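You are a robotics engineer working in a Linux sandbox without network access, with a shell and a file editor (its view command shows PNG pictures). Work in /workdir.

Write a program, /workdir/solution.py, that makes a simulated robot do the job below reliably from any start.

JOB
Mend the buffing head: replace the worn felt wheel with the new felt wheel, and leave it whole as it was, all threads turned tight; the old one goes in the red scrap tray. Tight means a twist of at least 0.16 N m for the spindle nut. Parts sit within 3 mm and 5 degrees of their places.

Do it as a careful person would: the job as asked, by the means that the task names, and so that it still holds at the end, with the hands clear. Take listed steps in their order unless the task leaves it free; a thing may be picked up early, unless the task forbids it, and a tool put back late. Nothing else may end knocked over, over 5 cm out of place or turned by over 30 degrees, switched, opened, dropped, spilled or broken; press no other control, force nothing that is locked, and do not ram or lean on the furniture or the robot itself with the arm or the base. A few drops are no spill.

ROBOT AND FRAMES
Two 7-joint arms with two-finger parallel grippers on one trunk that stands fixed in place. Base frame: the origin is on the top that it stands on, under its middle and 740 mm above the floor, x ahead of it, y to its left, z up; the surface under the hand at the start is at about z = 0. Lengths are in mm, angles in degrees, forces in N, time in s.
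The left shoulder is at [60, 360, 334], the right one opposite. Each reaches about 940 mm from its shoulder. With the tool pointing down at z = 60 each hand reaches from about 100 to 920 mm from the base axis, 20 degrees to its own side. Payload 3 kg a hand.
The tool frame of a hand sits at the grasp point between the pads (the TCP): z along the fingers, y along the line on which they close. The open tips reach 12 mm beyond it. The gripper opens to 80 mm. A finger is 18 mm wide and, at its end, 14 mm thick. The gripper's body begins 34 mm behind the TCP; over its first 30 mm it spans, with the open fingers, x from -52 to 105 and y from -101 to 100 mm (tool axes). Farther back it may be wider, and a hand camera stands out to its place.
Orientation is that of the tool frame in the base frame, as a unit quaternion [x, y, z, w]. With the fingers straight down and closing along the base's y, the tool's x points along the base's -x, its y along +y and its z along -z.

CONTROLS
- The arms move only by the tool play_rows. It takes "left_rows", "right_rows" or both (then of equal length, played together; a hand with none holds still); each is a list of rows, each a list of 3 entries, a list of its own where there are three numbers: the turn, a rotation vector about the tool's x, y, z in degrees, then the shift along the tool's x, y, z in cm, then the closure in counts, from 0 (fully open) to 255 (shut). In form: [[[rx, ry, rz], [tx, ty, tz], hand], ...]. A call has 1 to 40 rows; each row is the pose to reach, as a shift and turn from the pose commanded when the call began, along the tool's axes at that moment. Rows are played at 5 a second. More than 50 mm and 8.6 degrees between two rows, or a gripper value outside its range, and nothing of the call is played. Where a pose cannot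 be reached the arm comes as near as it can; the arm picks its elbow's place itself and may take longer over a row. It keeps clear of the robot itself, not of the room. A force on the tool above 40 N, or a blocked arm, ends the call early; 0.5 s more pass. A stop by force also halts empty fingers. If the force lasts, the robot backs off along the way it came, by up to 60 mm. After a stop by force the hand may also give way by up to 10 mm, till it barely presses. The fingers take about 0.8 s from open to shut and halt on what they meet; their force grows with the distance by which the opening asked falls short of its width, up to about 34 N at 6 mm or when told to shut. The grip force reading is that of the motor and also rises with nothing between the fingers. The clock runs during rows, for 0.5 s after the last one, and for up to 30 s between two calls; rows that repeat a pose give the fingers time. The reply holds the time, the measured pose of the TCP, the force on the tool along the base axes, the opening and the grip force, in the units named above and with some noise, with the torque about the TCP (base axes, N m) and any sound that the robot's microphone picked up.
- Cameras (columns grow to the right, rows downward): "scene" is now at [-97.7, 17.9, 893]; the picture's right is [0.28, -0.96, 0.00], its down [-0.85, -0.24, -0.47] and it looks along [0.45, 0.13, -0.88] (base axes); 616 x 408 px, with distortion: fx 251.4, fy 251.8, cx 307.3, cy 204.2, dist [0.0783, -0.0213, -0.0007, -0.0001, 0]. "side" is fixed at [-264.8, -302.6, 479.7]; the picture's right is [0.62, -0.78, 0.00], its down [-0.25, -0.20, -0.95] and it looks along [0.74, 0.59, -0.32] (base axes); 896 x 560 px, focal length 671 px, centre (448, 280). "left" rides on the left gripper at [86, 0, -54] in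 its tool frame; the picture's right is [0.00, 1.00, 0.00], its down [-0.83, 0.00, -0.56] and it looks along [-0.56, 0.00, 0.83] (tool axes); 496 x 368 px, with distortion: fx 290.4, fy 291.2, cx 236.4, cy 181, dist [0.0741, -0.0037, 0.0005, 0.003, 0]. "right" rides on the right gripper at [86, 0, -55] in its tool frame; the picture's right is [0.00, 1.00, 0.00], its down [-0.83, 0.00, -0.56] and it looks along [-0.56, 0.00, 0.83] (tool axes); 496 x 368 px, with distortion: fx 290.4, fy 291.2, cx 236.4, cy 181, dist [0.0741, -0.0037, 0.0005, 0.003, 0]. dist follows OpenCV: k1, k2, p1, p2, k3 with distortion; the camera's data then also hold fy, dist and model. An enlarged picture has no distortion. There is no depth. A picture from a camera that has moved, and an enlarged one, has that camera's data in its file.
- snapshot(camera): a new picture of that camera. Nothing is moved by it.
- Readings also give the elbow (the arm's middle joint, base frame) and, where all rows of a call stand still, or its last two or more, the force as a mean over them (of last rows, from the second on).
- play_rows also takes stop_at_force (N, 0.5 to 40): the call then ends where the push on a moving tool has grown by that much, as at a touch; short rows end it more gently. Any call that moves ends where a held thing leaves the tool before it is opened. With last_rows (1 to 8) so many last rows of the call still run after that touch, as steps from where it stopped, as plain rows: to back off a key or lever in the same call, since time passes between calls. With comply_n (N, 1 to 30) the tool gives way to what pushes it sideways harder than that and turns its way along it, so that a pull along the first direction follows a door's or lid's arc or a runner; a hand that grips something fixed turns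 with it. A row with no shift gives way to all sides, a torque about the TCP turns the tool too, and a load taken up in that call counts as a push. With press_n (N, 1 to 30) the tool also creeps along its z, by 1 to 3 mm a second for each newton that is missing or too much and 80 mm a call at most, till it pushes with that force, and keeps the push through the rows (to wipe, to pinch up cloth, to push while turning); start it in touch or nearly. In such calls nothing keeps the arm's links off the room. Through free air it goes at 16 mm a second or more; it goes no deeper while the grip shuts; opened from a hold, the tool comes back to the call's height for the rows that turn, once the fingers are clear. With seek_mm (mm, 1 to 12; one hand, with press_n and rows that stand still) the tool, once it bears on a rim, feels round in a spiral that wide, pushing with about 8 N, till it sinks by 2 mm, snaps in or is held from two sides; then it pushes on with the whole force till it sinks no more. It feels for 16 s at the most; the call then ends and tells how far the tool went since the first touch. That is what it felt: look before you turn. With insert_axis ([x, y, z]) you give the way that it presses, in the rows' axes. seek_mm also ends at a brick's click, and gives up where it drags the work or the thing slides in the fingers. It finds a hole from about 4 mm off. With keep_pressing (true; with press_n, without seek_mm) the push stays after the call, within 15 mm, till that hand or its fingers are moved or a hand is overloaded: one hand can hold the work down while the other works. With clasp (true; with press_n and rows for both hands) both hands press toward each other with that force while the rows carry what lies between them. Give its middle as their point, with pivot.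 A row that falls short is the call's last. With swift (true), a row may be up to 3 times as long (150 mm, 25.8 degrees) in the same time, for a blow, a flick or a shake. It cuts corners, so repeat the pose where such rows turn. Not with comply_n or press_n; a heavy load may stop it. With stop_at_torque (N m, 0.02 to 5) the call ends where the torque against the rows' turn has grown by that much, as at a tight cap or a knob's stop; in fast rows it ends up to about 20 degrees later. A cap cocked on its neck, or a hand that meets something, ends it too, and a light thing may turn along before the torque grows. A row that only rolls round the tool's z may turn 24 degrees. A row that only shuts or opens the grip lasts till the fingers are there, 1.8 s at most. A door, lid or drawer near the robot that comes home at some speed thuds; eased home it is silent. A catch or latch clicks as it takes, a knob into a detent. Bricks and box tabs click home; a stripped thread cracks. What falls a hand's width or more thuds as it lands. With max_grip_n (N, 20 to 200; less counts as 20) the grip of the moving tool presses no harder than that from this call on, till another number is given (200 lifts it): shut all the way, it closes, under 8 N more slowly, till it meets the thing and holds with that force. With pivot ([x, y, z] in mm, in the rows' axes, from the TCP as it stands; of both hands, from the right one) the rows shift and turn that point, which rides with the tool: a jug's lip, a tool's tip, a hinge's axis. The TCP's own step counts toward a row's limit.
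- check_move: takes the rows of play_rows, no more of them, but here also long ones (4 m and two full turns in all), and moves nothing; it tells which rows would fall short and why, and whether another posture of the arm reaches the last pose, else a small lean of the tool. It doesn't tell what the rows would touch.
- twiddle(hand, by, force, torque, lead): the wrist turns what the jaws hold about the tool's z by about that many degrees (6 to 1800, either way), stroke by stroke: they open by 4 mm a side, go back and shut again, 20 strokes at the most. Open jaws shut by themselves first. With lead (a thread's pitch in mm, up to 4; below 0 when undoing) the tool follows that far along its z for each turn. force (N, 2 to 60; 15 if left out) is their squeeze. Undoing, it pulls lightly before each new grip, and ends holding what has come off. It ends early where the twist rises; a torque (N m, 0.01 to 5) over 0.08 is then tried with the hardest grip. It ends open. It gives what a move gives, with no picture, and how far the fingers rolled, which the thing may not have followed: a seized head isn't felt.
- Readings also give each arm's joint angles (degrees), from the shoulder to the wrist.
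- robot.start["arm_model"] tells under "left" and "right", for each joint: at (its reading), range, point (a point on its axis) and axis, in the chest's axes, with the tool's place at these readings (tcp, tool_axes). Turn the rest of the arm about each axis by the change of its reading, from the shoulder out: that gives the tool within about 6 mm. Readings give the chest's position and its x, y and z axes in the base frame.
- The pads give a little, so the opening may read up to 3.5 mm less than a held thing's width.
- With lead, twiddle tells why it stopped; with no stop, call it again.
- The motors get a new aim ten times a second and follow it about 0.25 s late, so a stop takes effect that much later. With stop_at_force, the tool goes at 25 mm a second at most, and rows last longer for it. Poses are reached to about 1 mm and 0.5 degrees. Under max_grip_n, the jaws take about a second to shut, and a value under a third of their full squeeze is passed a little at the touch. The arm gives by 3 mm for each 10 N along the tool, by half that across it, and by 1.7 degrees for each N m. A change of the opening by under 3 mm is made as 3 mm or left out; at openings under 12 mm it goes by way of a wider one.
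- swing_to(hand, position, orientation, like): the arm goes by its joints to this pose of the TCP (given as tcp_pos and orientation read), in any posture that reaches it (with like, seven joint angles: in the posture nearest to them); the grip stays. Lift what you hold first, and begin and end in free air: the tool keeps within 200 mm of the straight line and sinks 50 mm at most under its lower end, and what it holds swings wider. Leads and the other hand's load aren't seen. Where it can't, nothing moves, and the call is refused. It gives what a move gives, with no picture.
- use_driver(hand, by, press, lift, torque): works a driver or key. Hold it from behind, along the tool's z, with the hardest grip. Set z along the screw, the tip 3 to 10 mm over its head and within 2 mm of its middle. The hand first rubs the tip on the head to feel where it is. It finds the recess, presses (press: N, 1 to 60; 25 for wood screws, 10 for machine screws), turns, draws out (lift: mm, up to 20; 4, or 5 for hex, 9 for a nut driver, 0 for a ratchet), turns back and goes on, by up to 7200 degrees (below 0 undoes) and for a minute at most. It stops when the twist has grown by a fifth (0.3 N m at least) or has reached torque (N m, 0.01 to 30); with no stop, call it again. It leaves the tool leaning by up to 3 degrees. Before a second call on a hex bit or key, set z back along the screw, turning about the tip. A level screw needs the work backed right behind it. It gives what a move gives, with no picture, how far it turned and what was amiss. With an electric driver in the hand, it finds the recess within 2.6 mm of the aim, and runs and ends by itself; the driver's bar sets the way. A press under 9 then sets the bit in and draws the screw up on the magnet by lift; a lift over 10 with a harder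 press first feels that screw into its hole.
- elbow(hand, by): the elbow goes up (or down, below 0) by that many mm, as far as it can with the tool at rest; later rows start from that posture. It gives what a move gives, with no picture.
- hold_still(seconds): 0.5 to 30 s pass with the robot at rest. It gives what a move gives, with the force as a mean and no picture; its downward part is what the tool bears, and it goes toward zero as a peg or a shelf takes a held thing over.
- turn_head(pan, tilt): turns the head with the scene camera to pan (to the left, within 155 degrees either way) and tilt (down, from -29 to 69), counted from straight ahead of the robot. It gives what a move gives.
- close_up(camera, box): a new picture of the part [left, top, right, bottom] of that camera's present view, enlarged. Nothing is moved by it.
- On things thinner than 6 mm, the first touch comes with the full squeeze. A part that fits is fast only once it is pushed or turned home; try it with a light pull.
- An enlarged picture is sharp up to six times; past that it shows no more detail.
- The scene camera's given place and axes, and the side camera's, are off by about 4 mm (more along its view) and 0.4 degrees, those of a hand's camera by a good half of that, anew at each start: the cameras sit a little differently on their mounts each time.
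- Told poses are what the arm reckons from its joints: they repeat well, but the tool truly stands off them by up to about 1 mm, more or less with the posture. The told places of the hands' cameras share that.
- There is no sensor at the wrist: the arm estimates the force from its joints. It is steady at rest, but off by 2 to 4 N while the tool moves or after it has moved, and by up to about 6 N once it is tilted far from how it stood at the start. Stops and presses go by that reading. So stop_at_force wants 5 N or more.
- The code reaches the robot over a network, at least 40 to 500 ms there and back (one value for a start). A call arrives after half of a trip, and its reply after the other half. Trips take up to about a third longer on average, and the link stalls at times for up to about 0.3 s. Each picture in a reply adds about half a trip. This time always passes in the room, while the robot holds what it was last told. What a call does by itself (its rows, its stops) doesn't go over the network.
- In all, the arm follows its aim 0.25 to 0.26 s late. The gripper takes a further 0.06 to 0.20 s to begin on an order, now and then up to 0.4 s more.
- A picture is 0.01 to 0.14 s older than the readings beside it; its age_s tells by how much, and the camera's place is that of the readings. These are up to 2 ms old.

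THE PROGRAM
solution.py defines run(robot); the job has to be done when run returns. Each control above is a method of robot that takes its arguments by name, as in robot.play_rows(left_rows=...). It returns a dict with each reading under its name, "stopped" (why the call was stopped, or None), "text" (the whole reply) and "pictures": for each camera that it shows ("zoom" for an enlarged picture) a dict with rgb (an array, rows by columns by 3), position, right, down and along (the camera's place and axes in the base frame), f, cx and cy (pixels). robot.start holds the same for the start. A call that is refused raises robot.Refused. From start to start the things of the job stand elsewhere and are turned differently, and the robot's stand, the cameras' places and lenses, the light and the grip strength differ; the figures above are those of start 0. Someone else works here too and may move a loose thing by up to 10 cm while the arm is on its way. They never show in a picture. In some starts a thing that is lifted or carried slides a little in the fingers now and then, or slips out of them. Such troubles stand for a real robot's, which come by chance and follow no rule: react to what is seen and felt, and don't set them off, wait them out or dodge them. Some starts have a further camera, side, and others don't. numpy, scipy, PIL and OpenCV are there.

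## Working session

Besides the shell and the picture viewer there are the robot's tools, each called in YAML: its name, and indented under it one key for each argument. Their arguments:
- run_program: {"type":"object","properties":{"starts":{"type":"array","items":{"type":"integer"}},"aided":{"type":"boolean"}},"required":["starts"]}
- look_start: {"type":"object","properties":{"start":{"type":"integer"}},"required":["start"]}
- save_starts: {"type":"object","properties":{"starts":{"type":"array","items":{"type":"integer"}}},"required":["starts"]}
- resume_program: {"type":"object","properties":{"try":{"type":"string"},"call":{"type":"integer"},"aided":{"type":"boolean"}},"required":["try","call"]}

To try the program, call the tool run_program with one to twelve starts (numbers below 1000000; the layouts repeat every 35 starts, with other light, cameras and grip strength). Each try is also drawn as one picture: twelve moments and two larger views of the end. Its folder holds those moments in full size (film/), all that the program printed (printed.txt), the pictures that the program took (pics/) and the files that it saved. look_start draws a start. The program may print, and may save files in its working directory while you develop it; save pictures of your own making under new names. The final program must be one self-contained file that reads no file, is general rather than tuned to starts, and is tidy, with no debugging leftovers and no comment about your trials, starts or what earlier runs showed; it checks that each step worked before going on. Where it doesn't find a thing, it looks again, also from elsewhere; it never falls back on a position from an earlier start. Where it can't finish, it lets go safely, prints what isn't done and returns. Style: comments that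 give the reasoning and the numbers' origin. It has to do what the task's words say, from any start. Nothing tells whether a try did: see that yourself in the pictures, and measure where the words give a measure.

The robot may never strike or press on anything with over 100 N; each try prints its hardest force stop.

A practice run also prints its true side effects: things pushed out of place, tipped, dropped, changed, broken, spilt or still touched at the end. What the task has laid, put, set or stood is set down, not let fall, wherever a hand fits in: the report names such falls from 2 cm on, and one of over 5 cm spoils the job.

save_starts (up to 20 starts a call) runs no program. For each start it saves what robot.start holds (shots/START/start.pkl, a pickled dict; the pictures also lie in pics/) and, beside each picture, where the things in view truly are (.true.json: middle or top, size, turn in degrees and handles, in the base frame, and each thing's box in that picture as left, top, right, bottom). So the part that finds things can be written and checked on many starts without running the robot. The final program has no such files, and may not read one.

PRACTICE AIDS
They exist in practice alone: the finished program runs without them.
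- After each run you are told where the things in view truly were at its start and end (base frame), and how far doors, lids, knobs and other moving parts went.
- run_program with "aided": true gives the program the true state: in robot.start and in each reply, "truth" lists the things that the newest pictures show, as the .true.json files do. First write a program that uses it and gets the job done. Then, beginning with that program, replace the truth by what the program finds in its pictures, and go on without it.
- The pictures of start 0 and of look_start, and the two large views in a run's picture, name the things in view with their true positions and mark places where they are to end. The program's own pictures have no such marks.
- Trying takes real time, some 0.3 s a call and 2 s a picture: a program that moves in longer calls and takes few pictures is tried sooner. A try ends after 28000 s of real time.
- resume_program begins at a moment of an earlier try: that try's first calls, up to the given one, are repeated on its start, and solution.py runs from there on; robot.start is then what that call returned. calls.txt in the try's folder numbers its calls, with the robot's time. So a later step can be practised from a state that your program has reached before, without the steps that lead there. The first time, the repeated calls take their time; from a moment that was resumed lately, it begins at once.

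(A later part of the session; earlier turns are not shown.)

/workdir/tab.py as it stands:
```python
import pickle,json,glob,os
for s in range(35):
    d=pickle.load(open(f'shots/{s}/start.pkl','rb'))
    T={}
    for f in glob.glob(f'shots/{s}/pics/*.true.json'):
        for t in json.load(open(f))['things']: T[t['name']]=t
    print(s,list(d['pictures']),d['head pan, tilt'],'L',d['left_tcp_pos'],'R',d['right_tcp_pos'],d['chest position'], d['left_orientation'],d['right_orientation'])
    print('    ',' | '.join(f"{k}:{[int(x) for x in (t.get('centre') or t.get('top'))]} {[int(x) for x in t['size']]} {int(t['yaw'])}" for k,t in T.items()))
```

```bash
cd /workdir && python tab.py; ls runs; ls shots/0 shots/0/pics; cat shots/0/pics/*scene.true.json; cat solution.py | tail -80
```

```text
0 ['scene', 'right', 'left', 'side'] [16.1, 62.1] L [429.1, 468.1, 437.3] R [581.0, 26.0, 380.6] [-0.1, -0.0, 334.0] [0.0, 1.0, 0.0, 0.0] [0.0, 1.0, 0.0, 0.0]
     new felt wheel:[278, 64, 10] [56, 56, 20] 58 | spacer collar:[365, 210, 126] [24, 24, 16] -90 | cotton mop:[365, 210, 143] [58, 58, 18] -90 | clamping flange:[365, 210, 157] [40, 40, 9] -90 | spindle nut:[365, 210, 169] [32, 32, 15] -90 | worn felt wheel:[365, 210, 108] [56, 56, 20] -90 | red scrap tray:[309, 380, 4] [124, 104] -57 | buffing head leaflet:[586, 186, 133] [420, 193, 265] -100
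1 ['scene', 'right', 'left', 'side'] [20.8, 62.4] L [359.5, 533.9, 393.3] R [479.9, 70.2, 376.5] [-0.1, 0.0, 333.9] [0.0, 1.0, 0.0, 0.0] [0.0, 1.0, -0.001, 0.001]
     new felt wheel:[273, 8, 10] [56, 56, 20] 54 | spacer collar:[365, 210, 126] [24, 24, 16] -90 | cotton mop:[365, 210, 143] [58, 58, 18] -90 | clamping flange:[365, 210, 157] [40, 40, 9] -90 | spindle nut:[365, 210, 169] [32, 32, 15] -90 | worn felt wheel:[365, 210, 108] [56, 56, 20] -90 | red scrap tray:[221, 274, 4] [124, 104] -104 | buffing head leaflet:[582, 107, 133] [420, 193, 265] -95
2 ['scene', 'right', 'left', 'side'] [24.7, 58.5] L [410.2, 532.5, 404.8] R [481.7, 56.4, 381.7] [-0.0, 0.0, 334.1] [0.0, 1.0, 0.0, 0.0] [0.0, 1.0, 0.0, 0.0]
     new felt wheel:[430, 29, 10] [56, 56, 20] 131 | spacer collar:[365, 210, 126] [24, 24, 16] -90 | cotton mop:[365, 210, 143] [58, 58, 18] -90 | clamping flange:[365, 210, 157] [40, 40, 9] -90 | spindle nut:[365, 210, 169] [32, 32, 15] -90 | worn felt wheel:[365, 210, 108] [56, 56, 20] -90 | red scrap tray:[314, 439, 15] [130, 110, 30] -95 | buffing head leaflet:[606, 95, 133] [420, 193, 265] -89
3 ['scene', 'right', 'left', 'side'] [39.5, 62.6] L [440.1, 507.1, 384.5] R [407.4, 49.3, 465.6] [0.0, -0.0, 334.0] [0.0, 1.0, 0.0, 0.0] [0.0, 1.0, 0.0, 0.0]
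     new felt wheel:[221, 169, 10] [56, 56, 20] 82 | spacer collar:[365, 210, 126] [24, 24, 16] -90 | cotton mop:[365, 210, 143] [58, 58, 18] -90 | clamping flange:[365, 210, 157] [40, 40, 9] -90 | spindle nut:[365, 210, 169] [32, 32, 15] -90 | worn felt wheel:[365, 210, 108] [56, 56, 20] -90 | red scrap tray:[357, 416, 15] [130, 110, 30] -66 | buffing head leaflet:[597, 219, 133] [420, 193, 265] -94
4 ['scene', 'right', 'left', 'side'] [30.6, 62.3] L [348.1, 464.2, 452.6] R [481.0, 64.9, 394.4] [0.1, -0.0, 334.1] [0.001, 1.0, 0.0, 0.0] [0.001, 1.0, -0.001, -0.001]
     new felt wheel:[249, 88, 10] [56, 56, 20] 88 | spacer collar:[365, 210, 126] [24, 24, 16] -90 | cotton mop:[365, 210, 143] [58, 58, 18] -90 | clamping flange:[365, 210, 157] [40, 40, 9] -90 | spindle nut:[365, 210, 169] [32, 32, 15] -90 | worn felt wheel:[365, 210, 108] [56, 56, 20] -90 | red scrap tray:[259, 353, 4] [124, 104] -128 | buffing head leaflet:[554, 135, 133] [420, 193, 265] -96
5 ['scene', 'right', 'left', 'side'] [16.4, 58.5] L [385.7, 400.8, 433.8] R [481.5, 59.6, 414.1] [-0.0, 0.1, 334.0] [0.001, 1.0, 0.0, 0.0] [0.0, 1.0, 0.0, 0.0]
     new felt wheel:[431, 18, 10] [56, 56, 20] -96 | spacer collar:[365, 210, 126] [24, 24, 16] -90 | cotton mop:[365, 210, 143] [58, 58, 18] -90 | clamping flange:[365, 210, 157] [40, 40, 9] -90 | spindle nut:[365, 210, 169] [32, 32, 15] -90 | worn felt wheel:[365, 210, 108] [56, 56, 20] -90 | red scrap tray:[334, 413, 15] [130, 110, 30] -69 | buffing head leaflet:[621, 139, 133] [420, 193, 265] -92
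6 ['scene', 'right', 'left', 'side'] [24.2, 61.5] L [392.5, 537.5, 392.1] R [530.9, 1.9, 367.4] [0.3, 0.1, 334.0] [0.0, 1.0, 0.0, 0.0] [0.0, 1.0, 0.0, 0.0]
     new felt wheel:[263, -5, 10] [56, 56, 20] -39 | spacer collar:[365, 210, 126] [24, 24, 16] -90 | cotton mop:[365, 210, 143] [58, 58, 18] -90 | clamping flange:[365, 210, 157] [40, 40, 9] -90 | spindle nut:[365, 210, 169] [32, 32, 15] -90 | worn felt wheel:[365, 210, 108] [56, 56, 20] -90 | red scrap tray:[294, 420, 15] [130, 110, 30] -128 | buffing head leaflet:[603, 116, 133] [420, 193, 265] -98 | brown sunglass front:[429, -265, 24] [141, 47, 12] -90
7 ['scene', 'right', 'left', 'side'] [38.9, 64.2] L [331.4, 420.9, 459.9] R [482.8, 47.5, 382.0] [-0.1, 0.0, 334.0] [0.001, 1.0, -0.001, -0.001] [0.0, 1.0, 0.0, 0.0]
     new felt wheel:[221, 83, 10] [56, 56, 20] 65 | spacer collar:[365, 210, 126] [24, 24, 16] -90 | cotton mop:[365, 210, 143] [58, 58, 18] -90 | clamping flange:[365, 210, 157] [40, 40, 9] -90 | spindle nut:[365, 210, 169] [32, 32, 15] -90 | worn felt wheel:[365, 210, 108] [56, 56, 20] -90 | red scrap tray:[283, 383, 4] [124, 104] -113 | buffing head leaflet:[557, 156, 133] [420, 193, 265] -98
8 ['scene', 'right', 'left', 'side'] [24.6, 59.1] L [386.5, 549.4, 431.1] R [481.4, 57.7, 399.3] [0.2, 0.0, 334.0] [0.0, 1.0, 0.0, 0.0] [0.0, 1.0, 0.0, 0.0]
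     new felt wheel:[324, -19, 10] [56, 56, 20] -54 | spacer collar:[365, 210, 126] [24, 24, 16] -90 | cotton mop:[365, 210, 143] [58, 58, 18] -90 | clamping flange:[365, 210, 157] [40, 40, 9] -90 | spindle nut:[365, 210, 169] [32, 32, 15] -90 | worn felt wheel:[365, 210, 108] [56, 56, 20] -90 | red scrap tray:[284, 435, 4] [124, 104] -90 | buffing head leaflet:[587, 142, 133] [420, 193, 265] -97
9 ['scene', 'right', 'left', 'side'] [17.0, 59.5] L [413.1, 529.8, 380.3] R [482.2, 54.8, 418.5] [0.0, 0.1, 334.1] [0.0, 1.0, 0.0, 0.0] [0.0, 1.0, 0.0, 0.0]
     new felt wheel:[353, 55, 10] [56, 56, 20] 128 | spacer collar:[365, 210, 126] [24, 24, 16] -90 | cotton mop:[365, 210, 143] [58, 58, 18] -90 | clamping flange:[365, 210, 157] [40, 40, 9] -90 | spindle nut:[365, 210, 169] [32, 32, 15] -90 | worn felt wheel:[365, 210, 108] [56, 56, 20] -90 | red scrap tray:[392, 453, 15] [130, 110, 30] -74 | buffing head leaflet:[585, 113, 133] [420, 193, 265] -88
10 ['scene', 'right', 'left', 'side'] [23.8, 59.5] L [395.6, 457.4, 459.5] R [407.3, 52.2, 455.0] [-0.0, 0.1, 333.9] [0.001, 1.0, -0.001, 0.002] [0.0, 1.0, 0.0, 0.0]
     new felt wheel:[368, 75, 10] [56, 56, 20] -173 | spacer collar:[365, 210, 126] [24, 24, 16] -90 | cotton mop:[365, 210, 143] [58, 58, 18] -90 | clamping flange:[365, 210, 157] [40, 40, 9] -90 | spindle nut:[365, 210, 169] [32, 32, 15] -90 | worn felt wheel:[365, 210, 108] [56, 56, 20] -90 | red scrap tray:[334, 409, 4] [124, 104] -121 | buffing head leaflet:[599, 159, 133] [420, 193, 265] -82
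11 ['scene', 'right', 'left', 'side'] [18.8, 60.1] L [400.7, 428.4, 396.2] R [479.7, 76.4, 454.1] [-0.1, 0.1, 334.1] [-0.001, 1.0, -0.001, 0.0] [0.001, 1.0, 0.001, 0.0]
     new felt wheel:[352, 33, 10] [56, 56, 20] -46 | spacer collar:[365, 210, 126] [24, 24, 16] -90 | cotton mop:[365, 210, 143] [58, 58, 18] -90 | clamping flange:[365, 210, 157] [40, 40, 9] -90 | spindle nut:[365, 210, 169] [32, 32, 15] -90 | worn felt wheel:[365, 210, 108] [56, 56, 20] -90 | red scrap tray:[369, 454, 15] [130, 110, 30] -71 | buffing head leaflet:[588, 332, 133] [420, 193, 265] -92
12 ['scene', 'right', 'left', 'side'] [43.2, 51.1] L [332.4, 425.6, 466.8] R [475.9, 93.1, 464.4] [-0.1, 0.1, 334.0] [0.0, 1.0, 0.0, 0.0] [0.0, 1.0, 0.0, 0.0]
     new felt wheel:[358, 83, 10] [56, 56, 20] -39 | spacer collar:[365, 210, 126] [24, 24, 16] -90 | cotton mop:[365, 210, 143] [58, 58, 18] -90 | clamping flange:[365, 210, 157] [40, 40, 9] -90 | spindle nut:[365, 210, 169] [32, 32, 15] -90 | worn felt wheel:[365, 210, 108] [56, 56, 20] -90 | red scrap tray:[337, 400, 4] [124, 104] -68 | buffing head leaflet:[572, 255, 133] [420, 193, 265] -83
13 ['scene', 'right', 'left', 'side'] [30.5, 62.4] L [468.2, 509.7, 417.5] R [408.8, 33.0, 463.5] [-0.0, 0.1, 333.9] [-0.001, 1.0, 0.0, 0.0] [0.0, 1.0, -0.001, -0.001]
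     new felt wheel:[258, 49, 10] [56, 56, 20] 144 | spacer collar:[365, 210, 126] [24, 24, 16] -90 | cotton mop:[365, 210, 143] [58, 58, 18] -90 | clamping flange:[365, 210, 157] [40, 40, 9] -90 | spindle nut:[365, 210, 169] [32, 32, 15] -90 | worn felt wheel:[365, 210, 108] [56, 56, 20] -90 | red scrap tray:[384, 393, 15] [130, 110, 30] -100 | buffing head leaflet:[601, 285, 133] [420, 193, 265] -84
14 ['scene', 'right', 'left', 'side'] [16.9, 59.4] L [350.5, 431.8, 458.0] R [481.6, 58.3, 431.5] [-0.0, -0.1, 334.0] [0.0, 1.0, 0.0, 0.0] [0.0, 1.0, 0.001, 0.0]
     new felt wheel:[303, 4, 10] [56, 56, 20] 34 | spacer collar:[365, 210, 126] [24, 24, 16] -90 | cotton mop:[365, 210, 143] [58, 58, 18] -90 | clamping flange:[365, 210, 157] [40, 40, 9] -90 | spindle nut:[365, 210, 169] [32, 32, 15] -90 | worn felt wheel:[365, 210, 108] [56, 56, 20] -90 | red scrap tray:[314, 407, 4] [124, 104] -80 | buffing head leaflet:[552, 139, 133] [420, 193, 265] -101
15 ['scene', 'right', 'left', 'side'] [17.4, 61.1] L [431.3, 515.5, 368.5] R [483.7, 34.9, 462.9] [-0.0, 0.1, 333.8] [0.0, 1.0, 0.0, 0.0] [0.0, 1.0, 0.0, 0.0]
     new felt wheel:[301, 86, 10] [56, 56, 20] -136 | spacer collar:[365, 210, 126] [24, 24, 16] -90 | cotton mop:[365, 210, 143] [58, 58, 18] -90 | clamping flange:[365, 210, 157] [40, 40, 9] -90 | spindle nut:[365, 210, 169] [32, 32, 15] -90 | worn felt wheel:[365, 210, 108] [56, 56, 20] -90 | red scrap tray:[364, 399, 15] [130, 110, 30] -105 | buffing head leaflet:[601, 292, 133] [420, 193, 265] -83
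16 ['scene', 'right', 'left', 'side'] [45.4, 68.8] L [432.9, 537.1, 358.2] R [485.2, 1.5, 437.0] [0.1, 0.1, 334.0] [0.0, 1.0, 0.0, 0.0] [-0.001, 1.0, 0.0, 0.001]
     new felt wheel:[327, 69, 10] [56, 56, 20] 103 | cotton mop:[365, 210, 143] [58, 58, 18] -90 | clamping flange:[365, 210, 157] [40, 40, 9] -90 | spindle nut:[365, 210, 169] [32, 32, 15] -90 | worn felt wheel:[365, 210, 108] [56, 56, 20] -90 | red scrap tray:[355, 417, 15] [130, 110, 30] -82 | buffing head leaflet:[581, 252, 133] [420, 193, 265] -101
17 ['scene', 'right', 'left', 'side'] [38.3, 67.1] L [399.7, 539.9, 426.7] R [583.7, 40.9, 409.4] [0.1, 0.0, 334.0] [0.0, 1.0, 0.0, 0.0] [0.0, 1.0, 0.0, 0.0]
     new felt wheel:[276, 122, 10] [56, 56, 20] 137 | spacer collar:[265, 260, 126] [24, 24, 16] -90 | cotton mop:[265, 260, 143] [58, 58, 18] -90 | clamping flange:[265, 260, 157] [40, 40, 9] -90 | spindle nut:[265, 260, 169] [32, 32, 15] -90 | worn felt wheel:[265, 260, 108] [56, 56, 20] -90 | red scrap tray:[131, 160, 4] [124, 104] 34 | buffing head leaflet:[467, 383, 133] [420, 193, 265] -81
18 ['scene', 'right', 'left', 'side'] [32.4, 61.6] L [404.9, 501.7, 454.1] R [478.8, 77.6, 401.3] [0.1, 0.1, 333.8] [0.001, 1.0, 0.0, 0.0] [0.0, 1.0, 0.0, 0.0]
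     new felt wheel:[270, 72, 10] [56, 56, 20] 11 | spacer collar:[365, 210, 126] [24, 24, 16] -90 | cotton mop:[365, 210, 143] [58, 58, 18] -90 | clamping flange:[365, 210, 157] [40, 40, 9] -90 | spindle nut:[365, 210, 169] [32, 32, 15] -90 | worn felt wheel:[365, 210, 108] [56, 56, 20] -90 | red scrap tray:[350, 425, 4] [124, 104] -118 | buffing head leaflet:[615, 108, 133] [420, 193, 265] -90
19 ['scene', 'right', 'left', 'side'] [22.8, 60.6] L [404.9, 536.4, 423.4] R [478.3, 79.3, 431.0] [0.0, 0.0, 334.2] [0.001, 1.0, 0.0, 0.0] [-0.002, 1.0, -0.003, 0.002]
     new felt wheel:[310, 66, 10] [56, 56, 20] 135 | spacer collar:[365, 210, 126] [24, 24, 16] -90 | cotton mop:[365, 210, 143] [58, 58, 18] -90 | clamping flange:[365, 210, 157] [40, 40, 9] -90 | spindle nut:[365, 210, 169] [32, 32, 15] -90 | worn felt wheel:[365, 210, 108] [56, 56, 20] -90 | red scrap tray:[370, 423, 15] [130, 110, 30] -60 | buffing head leaflet:[588, 240, 133] [420, 193, 265] -89
20 ['scene', 'right', 'left', 'side'] [35.4, 62.5] L [367.1, 506.9, 411.0] R [485.0, 8.9, 460.8] [-0.0, 0.1, 334.0] [0.001, 1.0, 0.0, 0.0] [0.0, 1.0, 0.0, 0.0]
     new felt wheel:[258, 92, 10] [56, 56, 20] 155 | spacer collar:[365, 210, 126] [24, 24, 16] -90 | cotton mop:[365, 210, 143] [58, 58, 18] -90 | clamping flange:[365, 210, 157] [40, 40, 9] -90 | spindle nut:[365, 210, 169] [32, 32, 15] -90 | worn felt wheel:[365, 210, 108] [56, 56, 20] -90 | red scrap tray:[368, 428, 15] [130, 110, 30] -80 | buffing head leaflet:[573, 129, 133] [420, 193, 265] -95
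21 ['scene', 'right', 'left', 'side'] [28.3, 58.6] L [417.0, 554.4, 417.2] R [408.0, 40.2, 459.9] [0.1, -0.3, 334.0] [0.0, 1.0, 0.0, 0.0] [-0.001, 1.0, 0.0, 0.001]
     new felt wheel:[320, 31, 10] [56, 56, 20] 122 | spacer collar:[365, 260, 126] [24, 24, 16] -90 | cotton mop:[365, 260, 143] [58, 58, 18] -90 | clamping flange:[365, 260, 157] [40, 40, 9] -90 | spindle nut:[365, 260, 169] [32, 32, 15] -90 | worn felt wheel:[365, 260, 108] [56, 56, 20] -90 | red scrap tray:[339, 434, 15] [130, 110, 30] -80 | buffing head leaflet:[562, 204, 133] [420, 193, 265] -88
22 ['scene', 'right', 'left', 'side'] [30.0, 63.1] L [418.8, 555.7, 359.7] R [479.8, 71.1, 383.7] [0.0, 0.1, 334.0] [0.0, 1.0, 0.0, 0.0] [0.0, 1.0, 0.0, 0.0]
     new felt wheel:[187, 195, 10] [56, 56, 20] -34 | spacer collar:[365, 210, 126] [24, 24, 16] -90 | cotton mop:[365, 210, 143] [58, 58, 18] -90 | clamping flange:[365, 210, 157] [40, 40, 9] -90 | spindle nut:[365, 210, 169] [32, 32, 15] -90 | worn felt wheel:[365, 210, 108] [56, 56, 20] -90 | red scrap tray:[365, 372, 15] [130, 110, 30] -90 | buffing head leaflet:[595, 234, 133] [420, 193, 265] -83
23 ['scene', 'right', 'left', 'side'] [28.8, 61.2] L [463.2, 520.8, 463.6] R [554.2, 79.0, 357.8] [-0.1, -0.1, 334.0] [0.0, 1.0, 0.0, 0.0] [0.0, 1.0, 0.0, 0.0]
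     new felt wheel:[302, 69, 10] [56, 56, 20] 90 | spacer collar:[365, 210, 126] [24, 24, 16] -90 | cotton mop:[365, 210, 143] [58, 58, 18] -90 | clamping flange:[365, 210, 157] [40, 40, 9] -90 | spindle nut:[365, 210, 169] [32, 32, 15] -90 | worn felt wheel:[365, 210, 108] [56, 56, 20] -90 | red scrap tray:[289, 438, 4] [124, 104] -87 | buffing head leaflet:[591, 189, 133] [420, 193, 265] -90
24 ['scene', 'right', 'left', 'side'] [47.8, 65.5] L [403.2, 537.2, 372.4] R [477.9, 81.8, 417.2] [-0.1, -0.1, 334.2] [0.001, 1.0, 0.0, -0.001] [0.0, 1.0, 0.0, -0.001]
     new felt wheel:[263, 58, 10] [56, 56, 20] -138 | spacer collar:[365, 210, 126] [24, 24, 16] -90 | cotton mop:[365, 210, 143] [58, 58, 18] -90 | clamping flange:[365, 210, 157] [40, 40, 9] -90 | spindle nut:[365, 210, 169] [32, 32, 15] -90 | worn felt wheel:[365, 210, 108] [56, 56, 20] -90 | red scrap tray:[287, 384, 15] [130, 110, 30] -115 | buffing head leaflet:[558, 291, 133] [420, 193, 265] -78
25 ['scene', 'right', 'left', 'side'] [16.9, 63.6] L [456.6, 476.1, 390.4] R [512.0, 95.0, 394.9] [0.1, 0.2, 334.0] [-0.001, 1.0, -0.002, 0.0] [0.0, 1.0, 0.0, 0.0]
     new felt wheel:[213, -53, 10] [56, 56, 20] 28 | spacer collar:[365, 210, 126] [24, 24, 16] -90 | cotton mop:[365, 210, 143] [58, 58, 18] -90 | clamping flange:[365, 210, 157] [40, 40, 9] -90 | spindle nut:[365, 210, 169] [32, 32, 15] -90 | worn felt wheel:[365, 210, 108] [56, 56, 20] -90 | red scrap tray:[324, 428, 15] [130, 110, 30] -111 | buffing head leaflet:[574, 246, 133] [420, 193, 265] -77
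26 ['scene', 'right', 'left', 'side'] [52.6, 50.2] L [358.3, 512.5, 426.0] R [484.8, 23.1, 383.0] [0.1, 0.1, 334.0] [-0.001, 1.0, -0.001, 0.0] [0.0, 1.0, 0.001, 0.001]
     new felt wheel:[347, 92, 10] [56, 56, 20] -33 | spacer collar:[365, 210, 126] [24, 24, 16] -90 | cotton mop:[365, 210, 143] [58, 58, 18] -90 | clamping flange:[365, 210, 157] [40, 40, 9] -90 | spindle nut:[365, 210, 169] [32, 32, 15] -90 | worn felt wheel:[365, 210, 108] [56, 56, 20] -90 | red scrap tray:[370, 414, 15] [130, 110, 30] -83 | buffing head leaflet:[574, 230, 133] [420, 193, 265] -94
27 ['scene', 'right', 'left', 'side'] [24.6, 61.2] L [391.7, 492.1, 429.4] R [480.5, 67.5, 392.2] [-0.1, -0.1, 334.0] [0.0, 1.0, 0.0, 0.0] [0.0, 1.0, 0.0, 0.0]
     new felt wheel:[318, 17, 10] [56, 56, 20] -48 | spacer collar:[365, 210, 126] [24, 24, 16] -90 | cotton mop:[365, 210, 143] [58, 58, 18] -90 | clamping flange:[365, 210, 157] [40, 40, 9] -90 | spindle nut:[365, 210, 169] [32, 32, 15] -90 | worn felt wheel:[365, 210, 108] [56, 56, 20] -90 | red scrap tray:[275, 353, 4] [124, 104] -70 | buffing head leaflet:[593, 241, 133] [420, 193, 265] -83
28 ['scene', 'right', 'left', 'side'] [30.2, 62.3] L [419.4, 505.4, 462.7] R [531.3, 66.0, 396.3] [-0.2, 0.1, 333.9] [0.0, 1.0, 0.001, 0.001] [0.001, 1.0, -0.001, 0.0]
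     new felt wheel:[331, -25, 10] [56, 56, 20] 21 | spacer collar:[365, 210, 126] [24, 24, 16] -90 | cotton mop:[365, 210, 143] [58, 58, 18] -90 | clamping flange:[365, 210, 157] [40, 40, 9] -90 | spindle nut:[365, 210, 169] [32, 32, 15] -90 | worn felt wheel:[365, 210, 108] [56, 56, 20] -90 | red scrap tray:[242, 321, 4] [124, 104] -121 | buffing head leaflet:[613, 159, 133] [420, 193, 265] -87
29 ['scene', 'right', 'left', 'side'] [26.8, 61.7] L [448.2, 515.1, 414.3] R [407.5, 46.6, 462.5] [-0.2, -0.1, 333.7] [0.0, 1.0, 0.0, 0.0] [0.0, 1.0, 0.001, 0.001]
     new felt wheel:[292, 70, 10] [56, 56, 20] 117 | spacer collar:[365, 210, 126] [24, 24, 16] -90 | cotton mop:[365, 210, 143] [58, 58, 18] -90 | clamping flange:[365, 210, 157] [40, 40, 9] -90 | spindle nut:[365, 210, 169] [32, 32, 15] -90 | worn felt wheel:[365, 210, 108] [56, 56, 20] -90 | red scrap tray:[310, 387, 15] [130, 110, 30] -85 | buffing head leaflet:[570, 281, 133] [420, 193, 265] -77
30 ['scene', 'right', 'left', 'side'] [28.7, 59.2] L [366.8, 436.3, 420.1] R [536.8, 14.3, 404.4] [0.1, 0.0, 333.9] [0.0, 1.0, 0.0, 0.0] [-0.002, 1.0, 0.001, 0.002]
     new felt wheel:[206, 114, 10] [56, 56, 20] -112 | spacer collar:[365, 260, 126] [24, 24, 16] -90 | cotton mop:[365, 260, 143] [58, 58, 18] -90 | clamping flange:[365, 260, 157] [40, 40, 9] -90 | spindle nut:[365, 260, 169] [32, 32, 15] -90 | worn felt wheel:[365, 260, 108] [56, 56, 20] -90 | red scrap tray:[304, 471, 15] [130, 110, 30] -124 | buffing head leaflet:[557, 231, 133] [420, 193, 265] -103
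31 ['scene', 'right', 'left', 'side'] [24.9, 63.2] L [382.4, 454.7, 404.3] R [561.2, 12.5, 391.4] [0.2, -0.1, 334.0] [0.0, 1.0, 0.0, 0.0] [0.0, 1.0, 0.0, 0.0]
     new felt wheel:[209, 64, 10] [56, 56, 20] -113 | spacer collar:[365, 210, 126] [24, 24, 16] -90 | cotton mop:[365, 210, 143] [58, 58, 18] -90 | clamping flange:[365, 210, 157] [40, 40, 9] -90 | spindle nut:[365, 210, 169] [32, 32, 15] -90 | worn felt wheel:[365, 210, 108] [56, 56, 20] -90 | red scrap tray:[289, 395, 15] [130, 110, 30] -94 | buffing head leaflet:[549, 119, 133] [420, 193, 265] -94
32 ['scene', 'right', 'left', 'side'] [21.2, 61.5] L [365.4, 563.6, 437.7] R [479.8, 69.6, 411.2] [0.1, -0.0, 334.1] [0.0, 1.0, 0.0, 0.0] [0.0, 1.0, 0.0, 0.0]
     new felt wheel:[185, 71, 10] [56, 56, 20] 179 | spacer collar:[365, 210, 126] [24, 24, 16] -90 | cotton mop:[365, 210, 143] [58, 58, 18] -90 | clamping flange:[365, 210, 157] [40, 40, 9] -90 | spindle nut:[365, 210, 169] [32, 32, 15] -90 | worn felt wheel:[365, 210, 108] [56, 56, 20] -90 | red scrap tray:[335, 371, 4] [124, 104] -87 | buffing head leaflet:[553, 298, 133] [420, 193, 265] -85
33 ['scene', 'right', 'left', 'side'] [27.5, 60.6] L [399.0, 547.9, 465.5] R [479.8, 77.1, 406.1] [-0.1, 0.1, 334.1] [0.0, 1.0, -0.001, 0.001] [0.001, 1.0, 0.001, 0.001]
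     new felt wheel:[355, 36, 10] [56, 56, 20] -63 | spacer collar:[365, 210, 126] [24, 24, 16] -90 | cotton mop:[365, 210, 143] [58, 58, 18] -90 | clamping flange:[365, 210, 157] [40, 40, 9] -90 | spindle nut:[365, 210, 169] [32, 32, 15] -90 | worn felt wheel:[365, 210, 108] [56, 56, 20] -90 | red scrap tray:[278, 381, 4] [124, 104] -126 | buffing head leaflet:[613, 133, 133] [420, 193, 265] -95
34 ['scene', 'right', 'left', 'side'] [24.9, 59.4] L [446.7, 470.7, 410.8] R [558.1, 34.5, 457.2] [-0.0, -0.1, 334.1] [0.002, 1.0, 0.001, -0.001] [0.0, 1.0, 0.0, 0.0]
     new felt wheel:[445, -44, 10] [56, 56, 20] -54 | spacer collar:[365, 210, 126] [24, 24, 16] -90 | cotton mop:[365, 210, 143] [58, 58, 18] -90 | clamping flange:[365, 210, 157] [40, 40, 9] -90 | spindle nut:[365, 210, 169] [32, 32, 15] -90 | worn felt wheel:[365, 210, 108] [56, 56, 20] -90 | red scrap tray:[289, 436, 15] [130, 110, 30] -110 | buffing head leaflet:[588, 304, 133] [420, 193, 265] -86
003_start0
004_start0
005_start0
006_start0
007_start0
008_start0
009_start0
010_start0
shots/0:
pics
start.pkl

shots/0/pics:
000_left.json
000_left.png
000_left.true.json
000_right.json
000_right.png
000_right.true.json
000_scene.json
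000_scene.png
000_scene.true.json
000_side.json
000_side.png
000_side.true.json
{"time_s": 0.0, "things": [{"name": "new felt wheel", "centre": [278.0, 64.0, 10.0], "size": [56.0, 56.0, 20.0], "yaw": 58.0, "tilt": 0, "foot_top_z": [0.0, 20.0], "box": [315, 217, 330, 233]}, {"name": "spacer collar", "centre": [365.0, 210.0, 126.0], "size": [24.0, 24.0, 16.0], "yaw": -90.0, "tilt": 0, "foot_top_z": [118.0, 134.0]}, {"name": "cotton mop", "centre": [365.0, 210.0, 143.0], "size": [58.0, 58.0, 18.0], "yaw": -90.0, "tilt": 0, "foot_top_z": [134.0, 152.0], "box": [283, 171, 299, 186]}, {"name": "clamping flange", "centre": [365.0, 210.0, 157.0], "size": [40.0, 40.0, 9.0], "yaw": -90.0, "tilt": 0, "foot_top_z": [152.0, 161.0], "box": [285, 172, 296, 181]}, {"name": "spindle nut", "centre": [365.0, 210.0, 169.0], "size": [32.0, 32.0, 15.0], "yaw": -90.0, "tilt": 0, "foot_top_z": [162.0, 177.0], "box": [286, 169, 295, 179]}, {"name": "worn felt wheel", "centre": [365.0, 210.0, 108.0], "size": [56.0, 56.0, 20.0], "yaw": -90.0, "tilt": 0, "foot_top_z": [98.0, 118.0], "box": [284, 182, 300, 191]}, {"name": "red scrap tray", "top": [309.0, 380.0, 4.0], "size": [124.0, 104.0], "yaw": -57.0}, {"name": "buffing head leaflet", "centre": [586.0, 186.0, 133.0], "size": [420.0, 193.0, 265.0], "yaw": -100.0, "tilt": 0, "foot_top_z": [0.0, 265.0], "box": [260, 80, 378, 191]}]}        rep=s.r.play_rows(**{s.side+'_rows':rows},**kw)
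        s.p,s.R=p,R
        s.take(rep,bool(rep['stopped']) or 'press_n' in kw or 'comply_n' in kw); s.show('go %s'%np.round(p,1))
        return rep
    def call(s,name,sync=True,**kw):
        rep=getattr(s.r,name)(**kw); s.take(rep,sync); s.show(name+str(kw)); return rep
    def show(s,tag):
        r=s.rep;a=s.side
        extra=[l[:200] for l in r['text'].split('\n') if not l.startswith(('t:','left_','right_','chest','head pan','stops so','left joints','right joints','stopped'))]
        print(tag,'t',r['t'],r[a+'_tcp_pos'],'rot',np.round(Rot.from_matrix(s.mR@s.R.T).as_rotvec(degrees=True),1),'F',r[a+'_force'],'w',r[a+'_gripper_width'],r[a+'_gripper_force'],'STOP' if r['stopped'] else '',(r['stopped'] or '')[:70],extra or '')
    def trim(s,p,R=None,n=4,tol=0.2):
        R=s.R if R is None else R
        for k in range(n):
            e=np.array(p)-s.mp
            if np.linalg.norm(e)<tol: break
            s.go(s.p+e,hold=1)
def proj(pic,P):
    P=np.atleast_2d(P)-pic['position']
    x=P@pic['right']/(P@pic['along']); y=P@pic['down']/(P@pic['along'])
    k=pic.get('dist')
    if k is not None:
        r2=x*x+y*y; q=1+k[0]*r2+k[1]*r2*r2+k[4]*r2**3
        x,y=x*q+2*k[2]*x*y+k[3]*(r2+2*x*x), y*q+k[2]*(r2+2*y*y)+2*k[3]*x*y
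    return np.c_[pic['f']*x+pic['cx'],pic.get('fy',pic['f'])*y+pic['cy']]
def zoom(robot,cam,pic,P,half):
    u,v=proj(pic,P)[0]; h=half*pic['f']/((np.array(P)-pic['position'])@pic['along'])
    H,W=pic['rgb'].shape[:2]
    return robot.close_up(camera=cam,box=[int(max(0,u-h)),int(max(0,v-h)),int(min(W,u+h)),int(min(H,v+h))])
def truth(r):
    t=r.get('truth'); t=t['things'] if isinstance(t,dict) else t
    for x in t or []:
        if 'leaf' not in x['name'] and 'sung' not in x['name']: print('   T',x['name'],x.get('centre'),x.get('yaw'),x.get('tilt'))
SIDE=dict(position=np.array([-264.8,-302.6,479.7]),right=np.array([0.6211,-0.7838,0]),down=np.array([-0.2507,-0.1986,-0.9475]),along=np.array([0.7426,0.5884,-0.3198]),f=670.8,cx=448,cy=280,rgb=np.zeros((560,896,3)))
def tr(r,name):
    for x in r.get('truth',[]):
        if x['name']==name: print('   T',x['name'],x.get('centre'),x.get('yaw'),x.get('tilt'))
def hz(robot,A,P,half):
    pic=dict(position=A.mp+A.mR@[86,0,-54.5],right=A.mR@[0,1,0],down=A.mR@[-.827,0,-.562],along=A.mR@[-.562,0,.827],f=290.4,cx=236.4,cy=181,rgb=np.zeros((368,496,3)))
    return zoom(robot,A.side,pic,P,half)
class Kin:
    def __init__(s,start,side):
        m=start['arm_model'][side]; s.at=np.array(m['at']); s.rng=np.array(m['range'])
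        C=np.array(start['chest axes']).T; c=np.array(start['chest position'])
        s.pt=np.array(m['point'])@C.T+c; s.ax=np.array(m['axis'])@C.T; s.ax/=np.linalg.norm(s.ax,axis=1)[:,None]
        s.tcp=C@np.array(m['tcp'])+c; s.R0=Rot.from_matrix(C@np.array(m['tool_axes']).T).as_matrix()
    def fk(s,q):
        Rs=Rot.from_rotvec(s.ax*(np.array(q)-s.at)[:,None],degrees=True).as_matrix()
        R=np.eye(3); t=np.zeros(3); P=[];A=[]
        for i in range(7):
            P.append(R@s.pt[i]+t); A.append(R@s.ax[i])
            t=t+R@(s.pt[i]-Rs[i]@s.pt[i]); R=R@Rs[i]
        return R@s.tcp+t,R@s.R0,np.array(P),np.array(A)
    def ik(s,p,R,q0,it=60):
        q=np.array(q0,float)
        for k in range(it):
            pp,RR,P,A=s.fk(q)
            e=np.r_[(p-pp)/300,Rot.from_matrix(R@RR.T).as_rotvec()]
            J=np.vstack([np.cross(A,pp-P).T/300,A.T])
            Ji=J.T@np.linalg.inv(J@J.T+1e-3*np.eye(6))
            n=np.zeros(7); n[2]=-0.5*np.radians(q[2]) if k<it-15 else 0
            dq=np.degrees(Ji@e+(np.eye(7)-Ji@J)@n); dq*=min(1,20/max(1e-9,np.abs(dq).max()))
            q=np.clip(q+dq,s.rng[:,0],s.rng[:,1])
        return q,np.linalg.norm(e)*300
def swing(A,p,R,like):
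    r=A.r.swing_to(hand=A.side,position=list(map(float,p)),orientation=Rot.from_matrix(R).as_quat().tolist(),like=like)
    A.take(r); A.show('swing %s'%np.round(p,1))
    return r
def run(robot):
    R=Arm(robot,'right'); R.grip=255
    S=np.array([365,210,0.]); Z=np.array([0,0,1.])
    def step(a,n):
        for k in range(n):
            rep=robot.play_rows(right_rows=[[[0,0,a],[0,0,0],255]]*3)
            R.take(rep)
            yaw=np.degrees(np.arctan2(R.mR[1,0],R.mR[0,0]))
            ny=[x['yaw'] for x in rep.get('truth',[]) if x['name']=='spindle nut']
            if k%4==3: ny=[x['yaw'] for x in zoom(robot,'side',SIDE,[365,210,180],50)['truth'] if x['name']=='spindle nut']
            print('yaw %.1f'%yaw,rep['right_ft_torque'],ny,rep['stopped'] or '',[l for l in rep['text'].split('\n') if 'sound' in l or 'heard' in l] or '')
    R.go(grip=255,hold=3)
    step(-4,12); print(); step(8,24)
```

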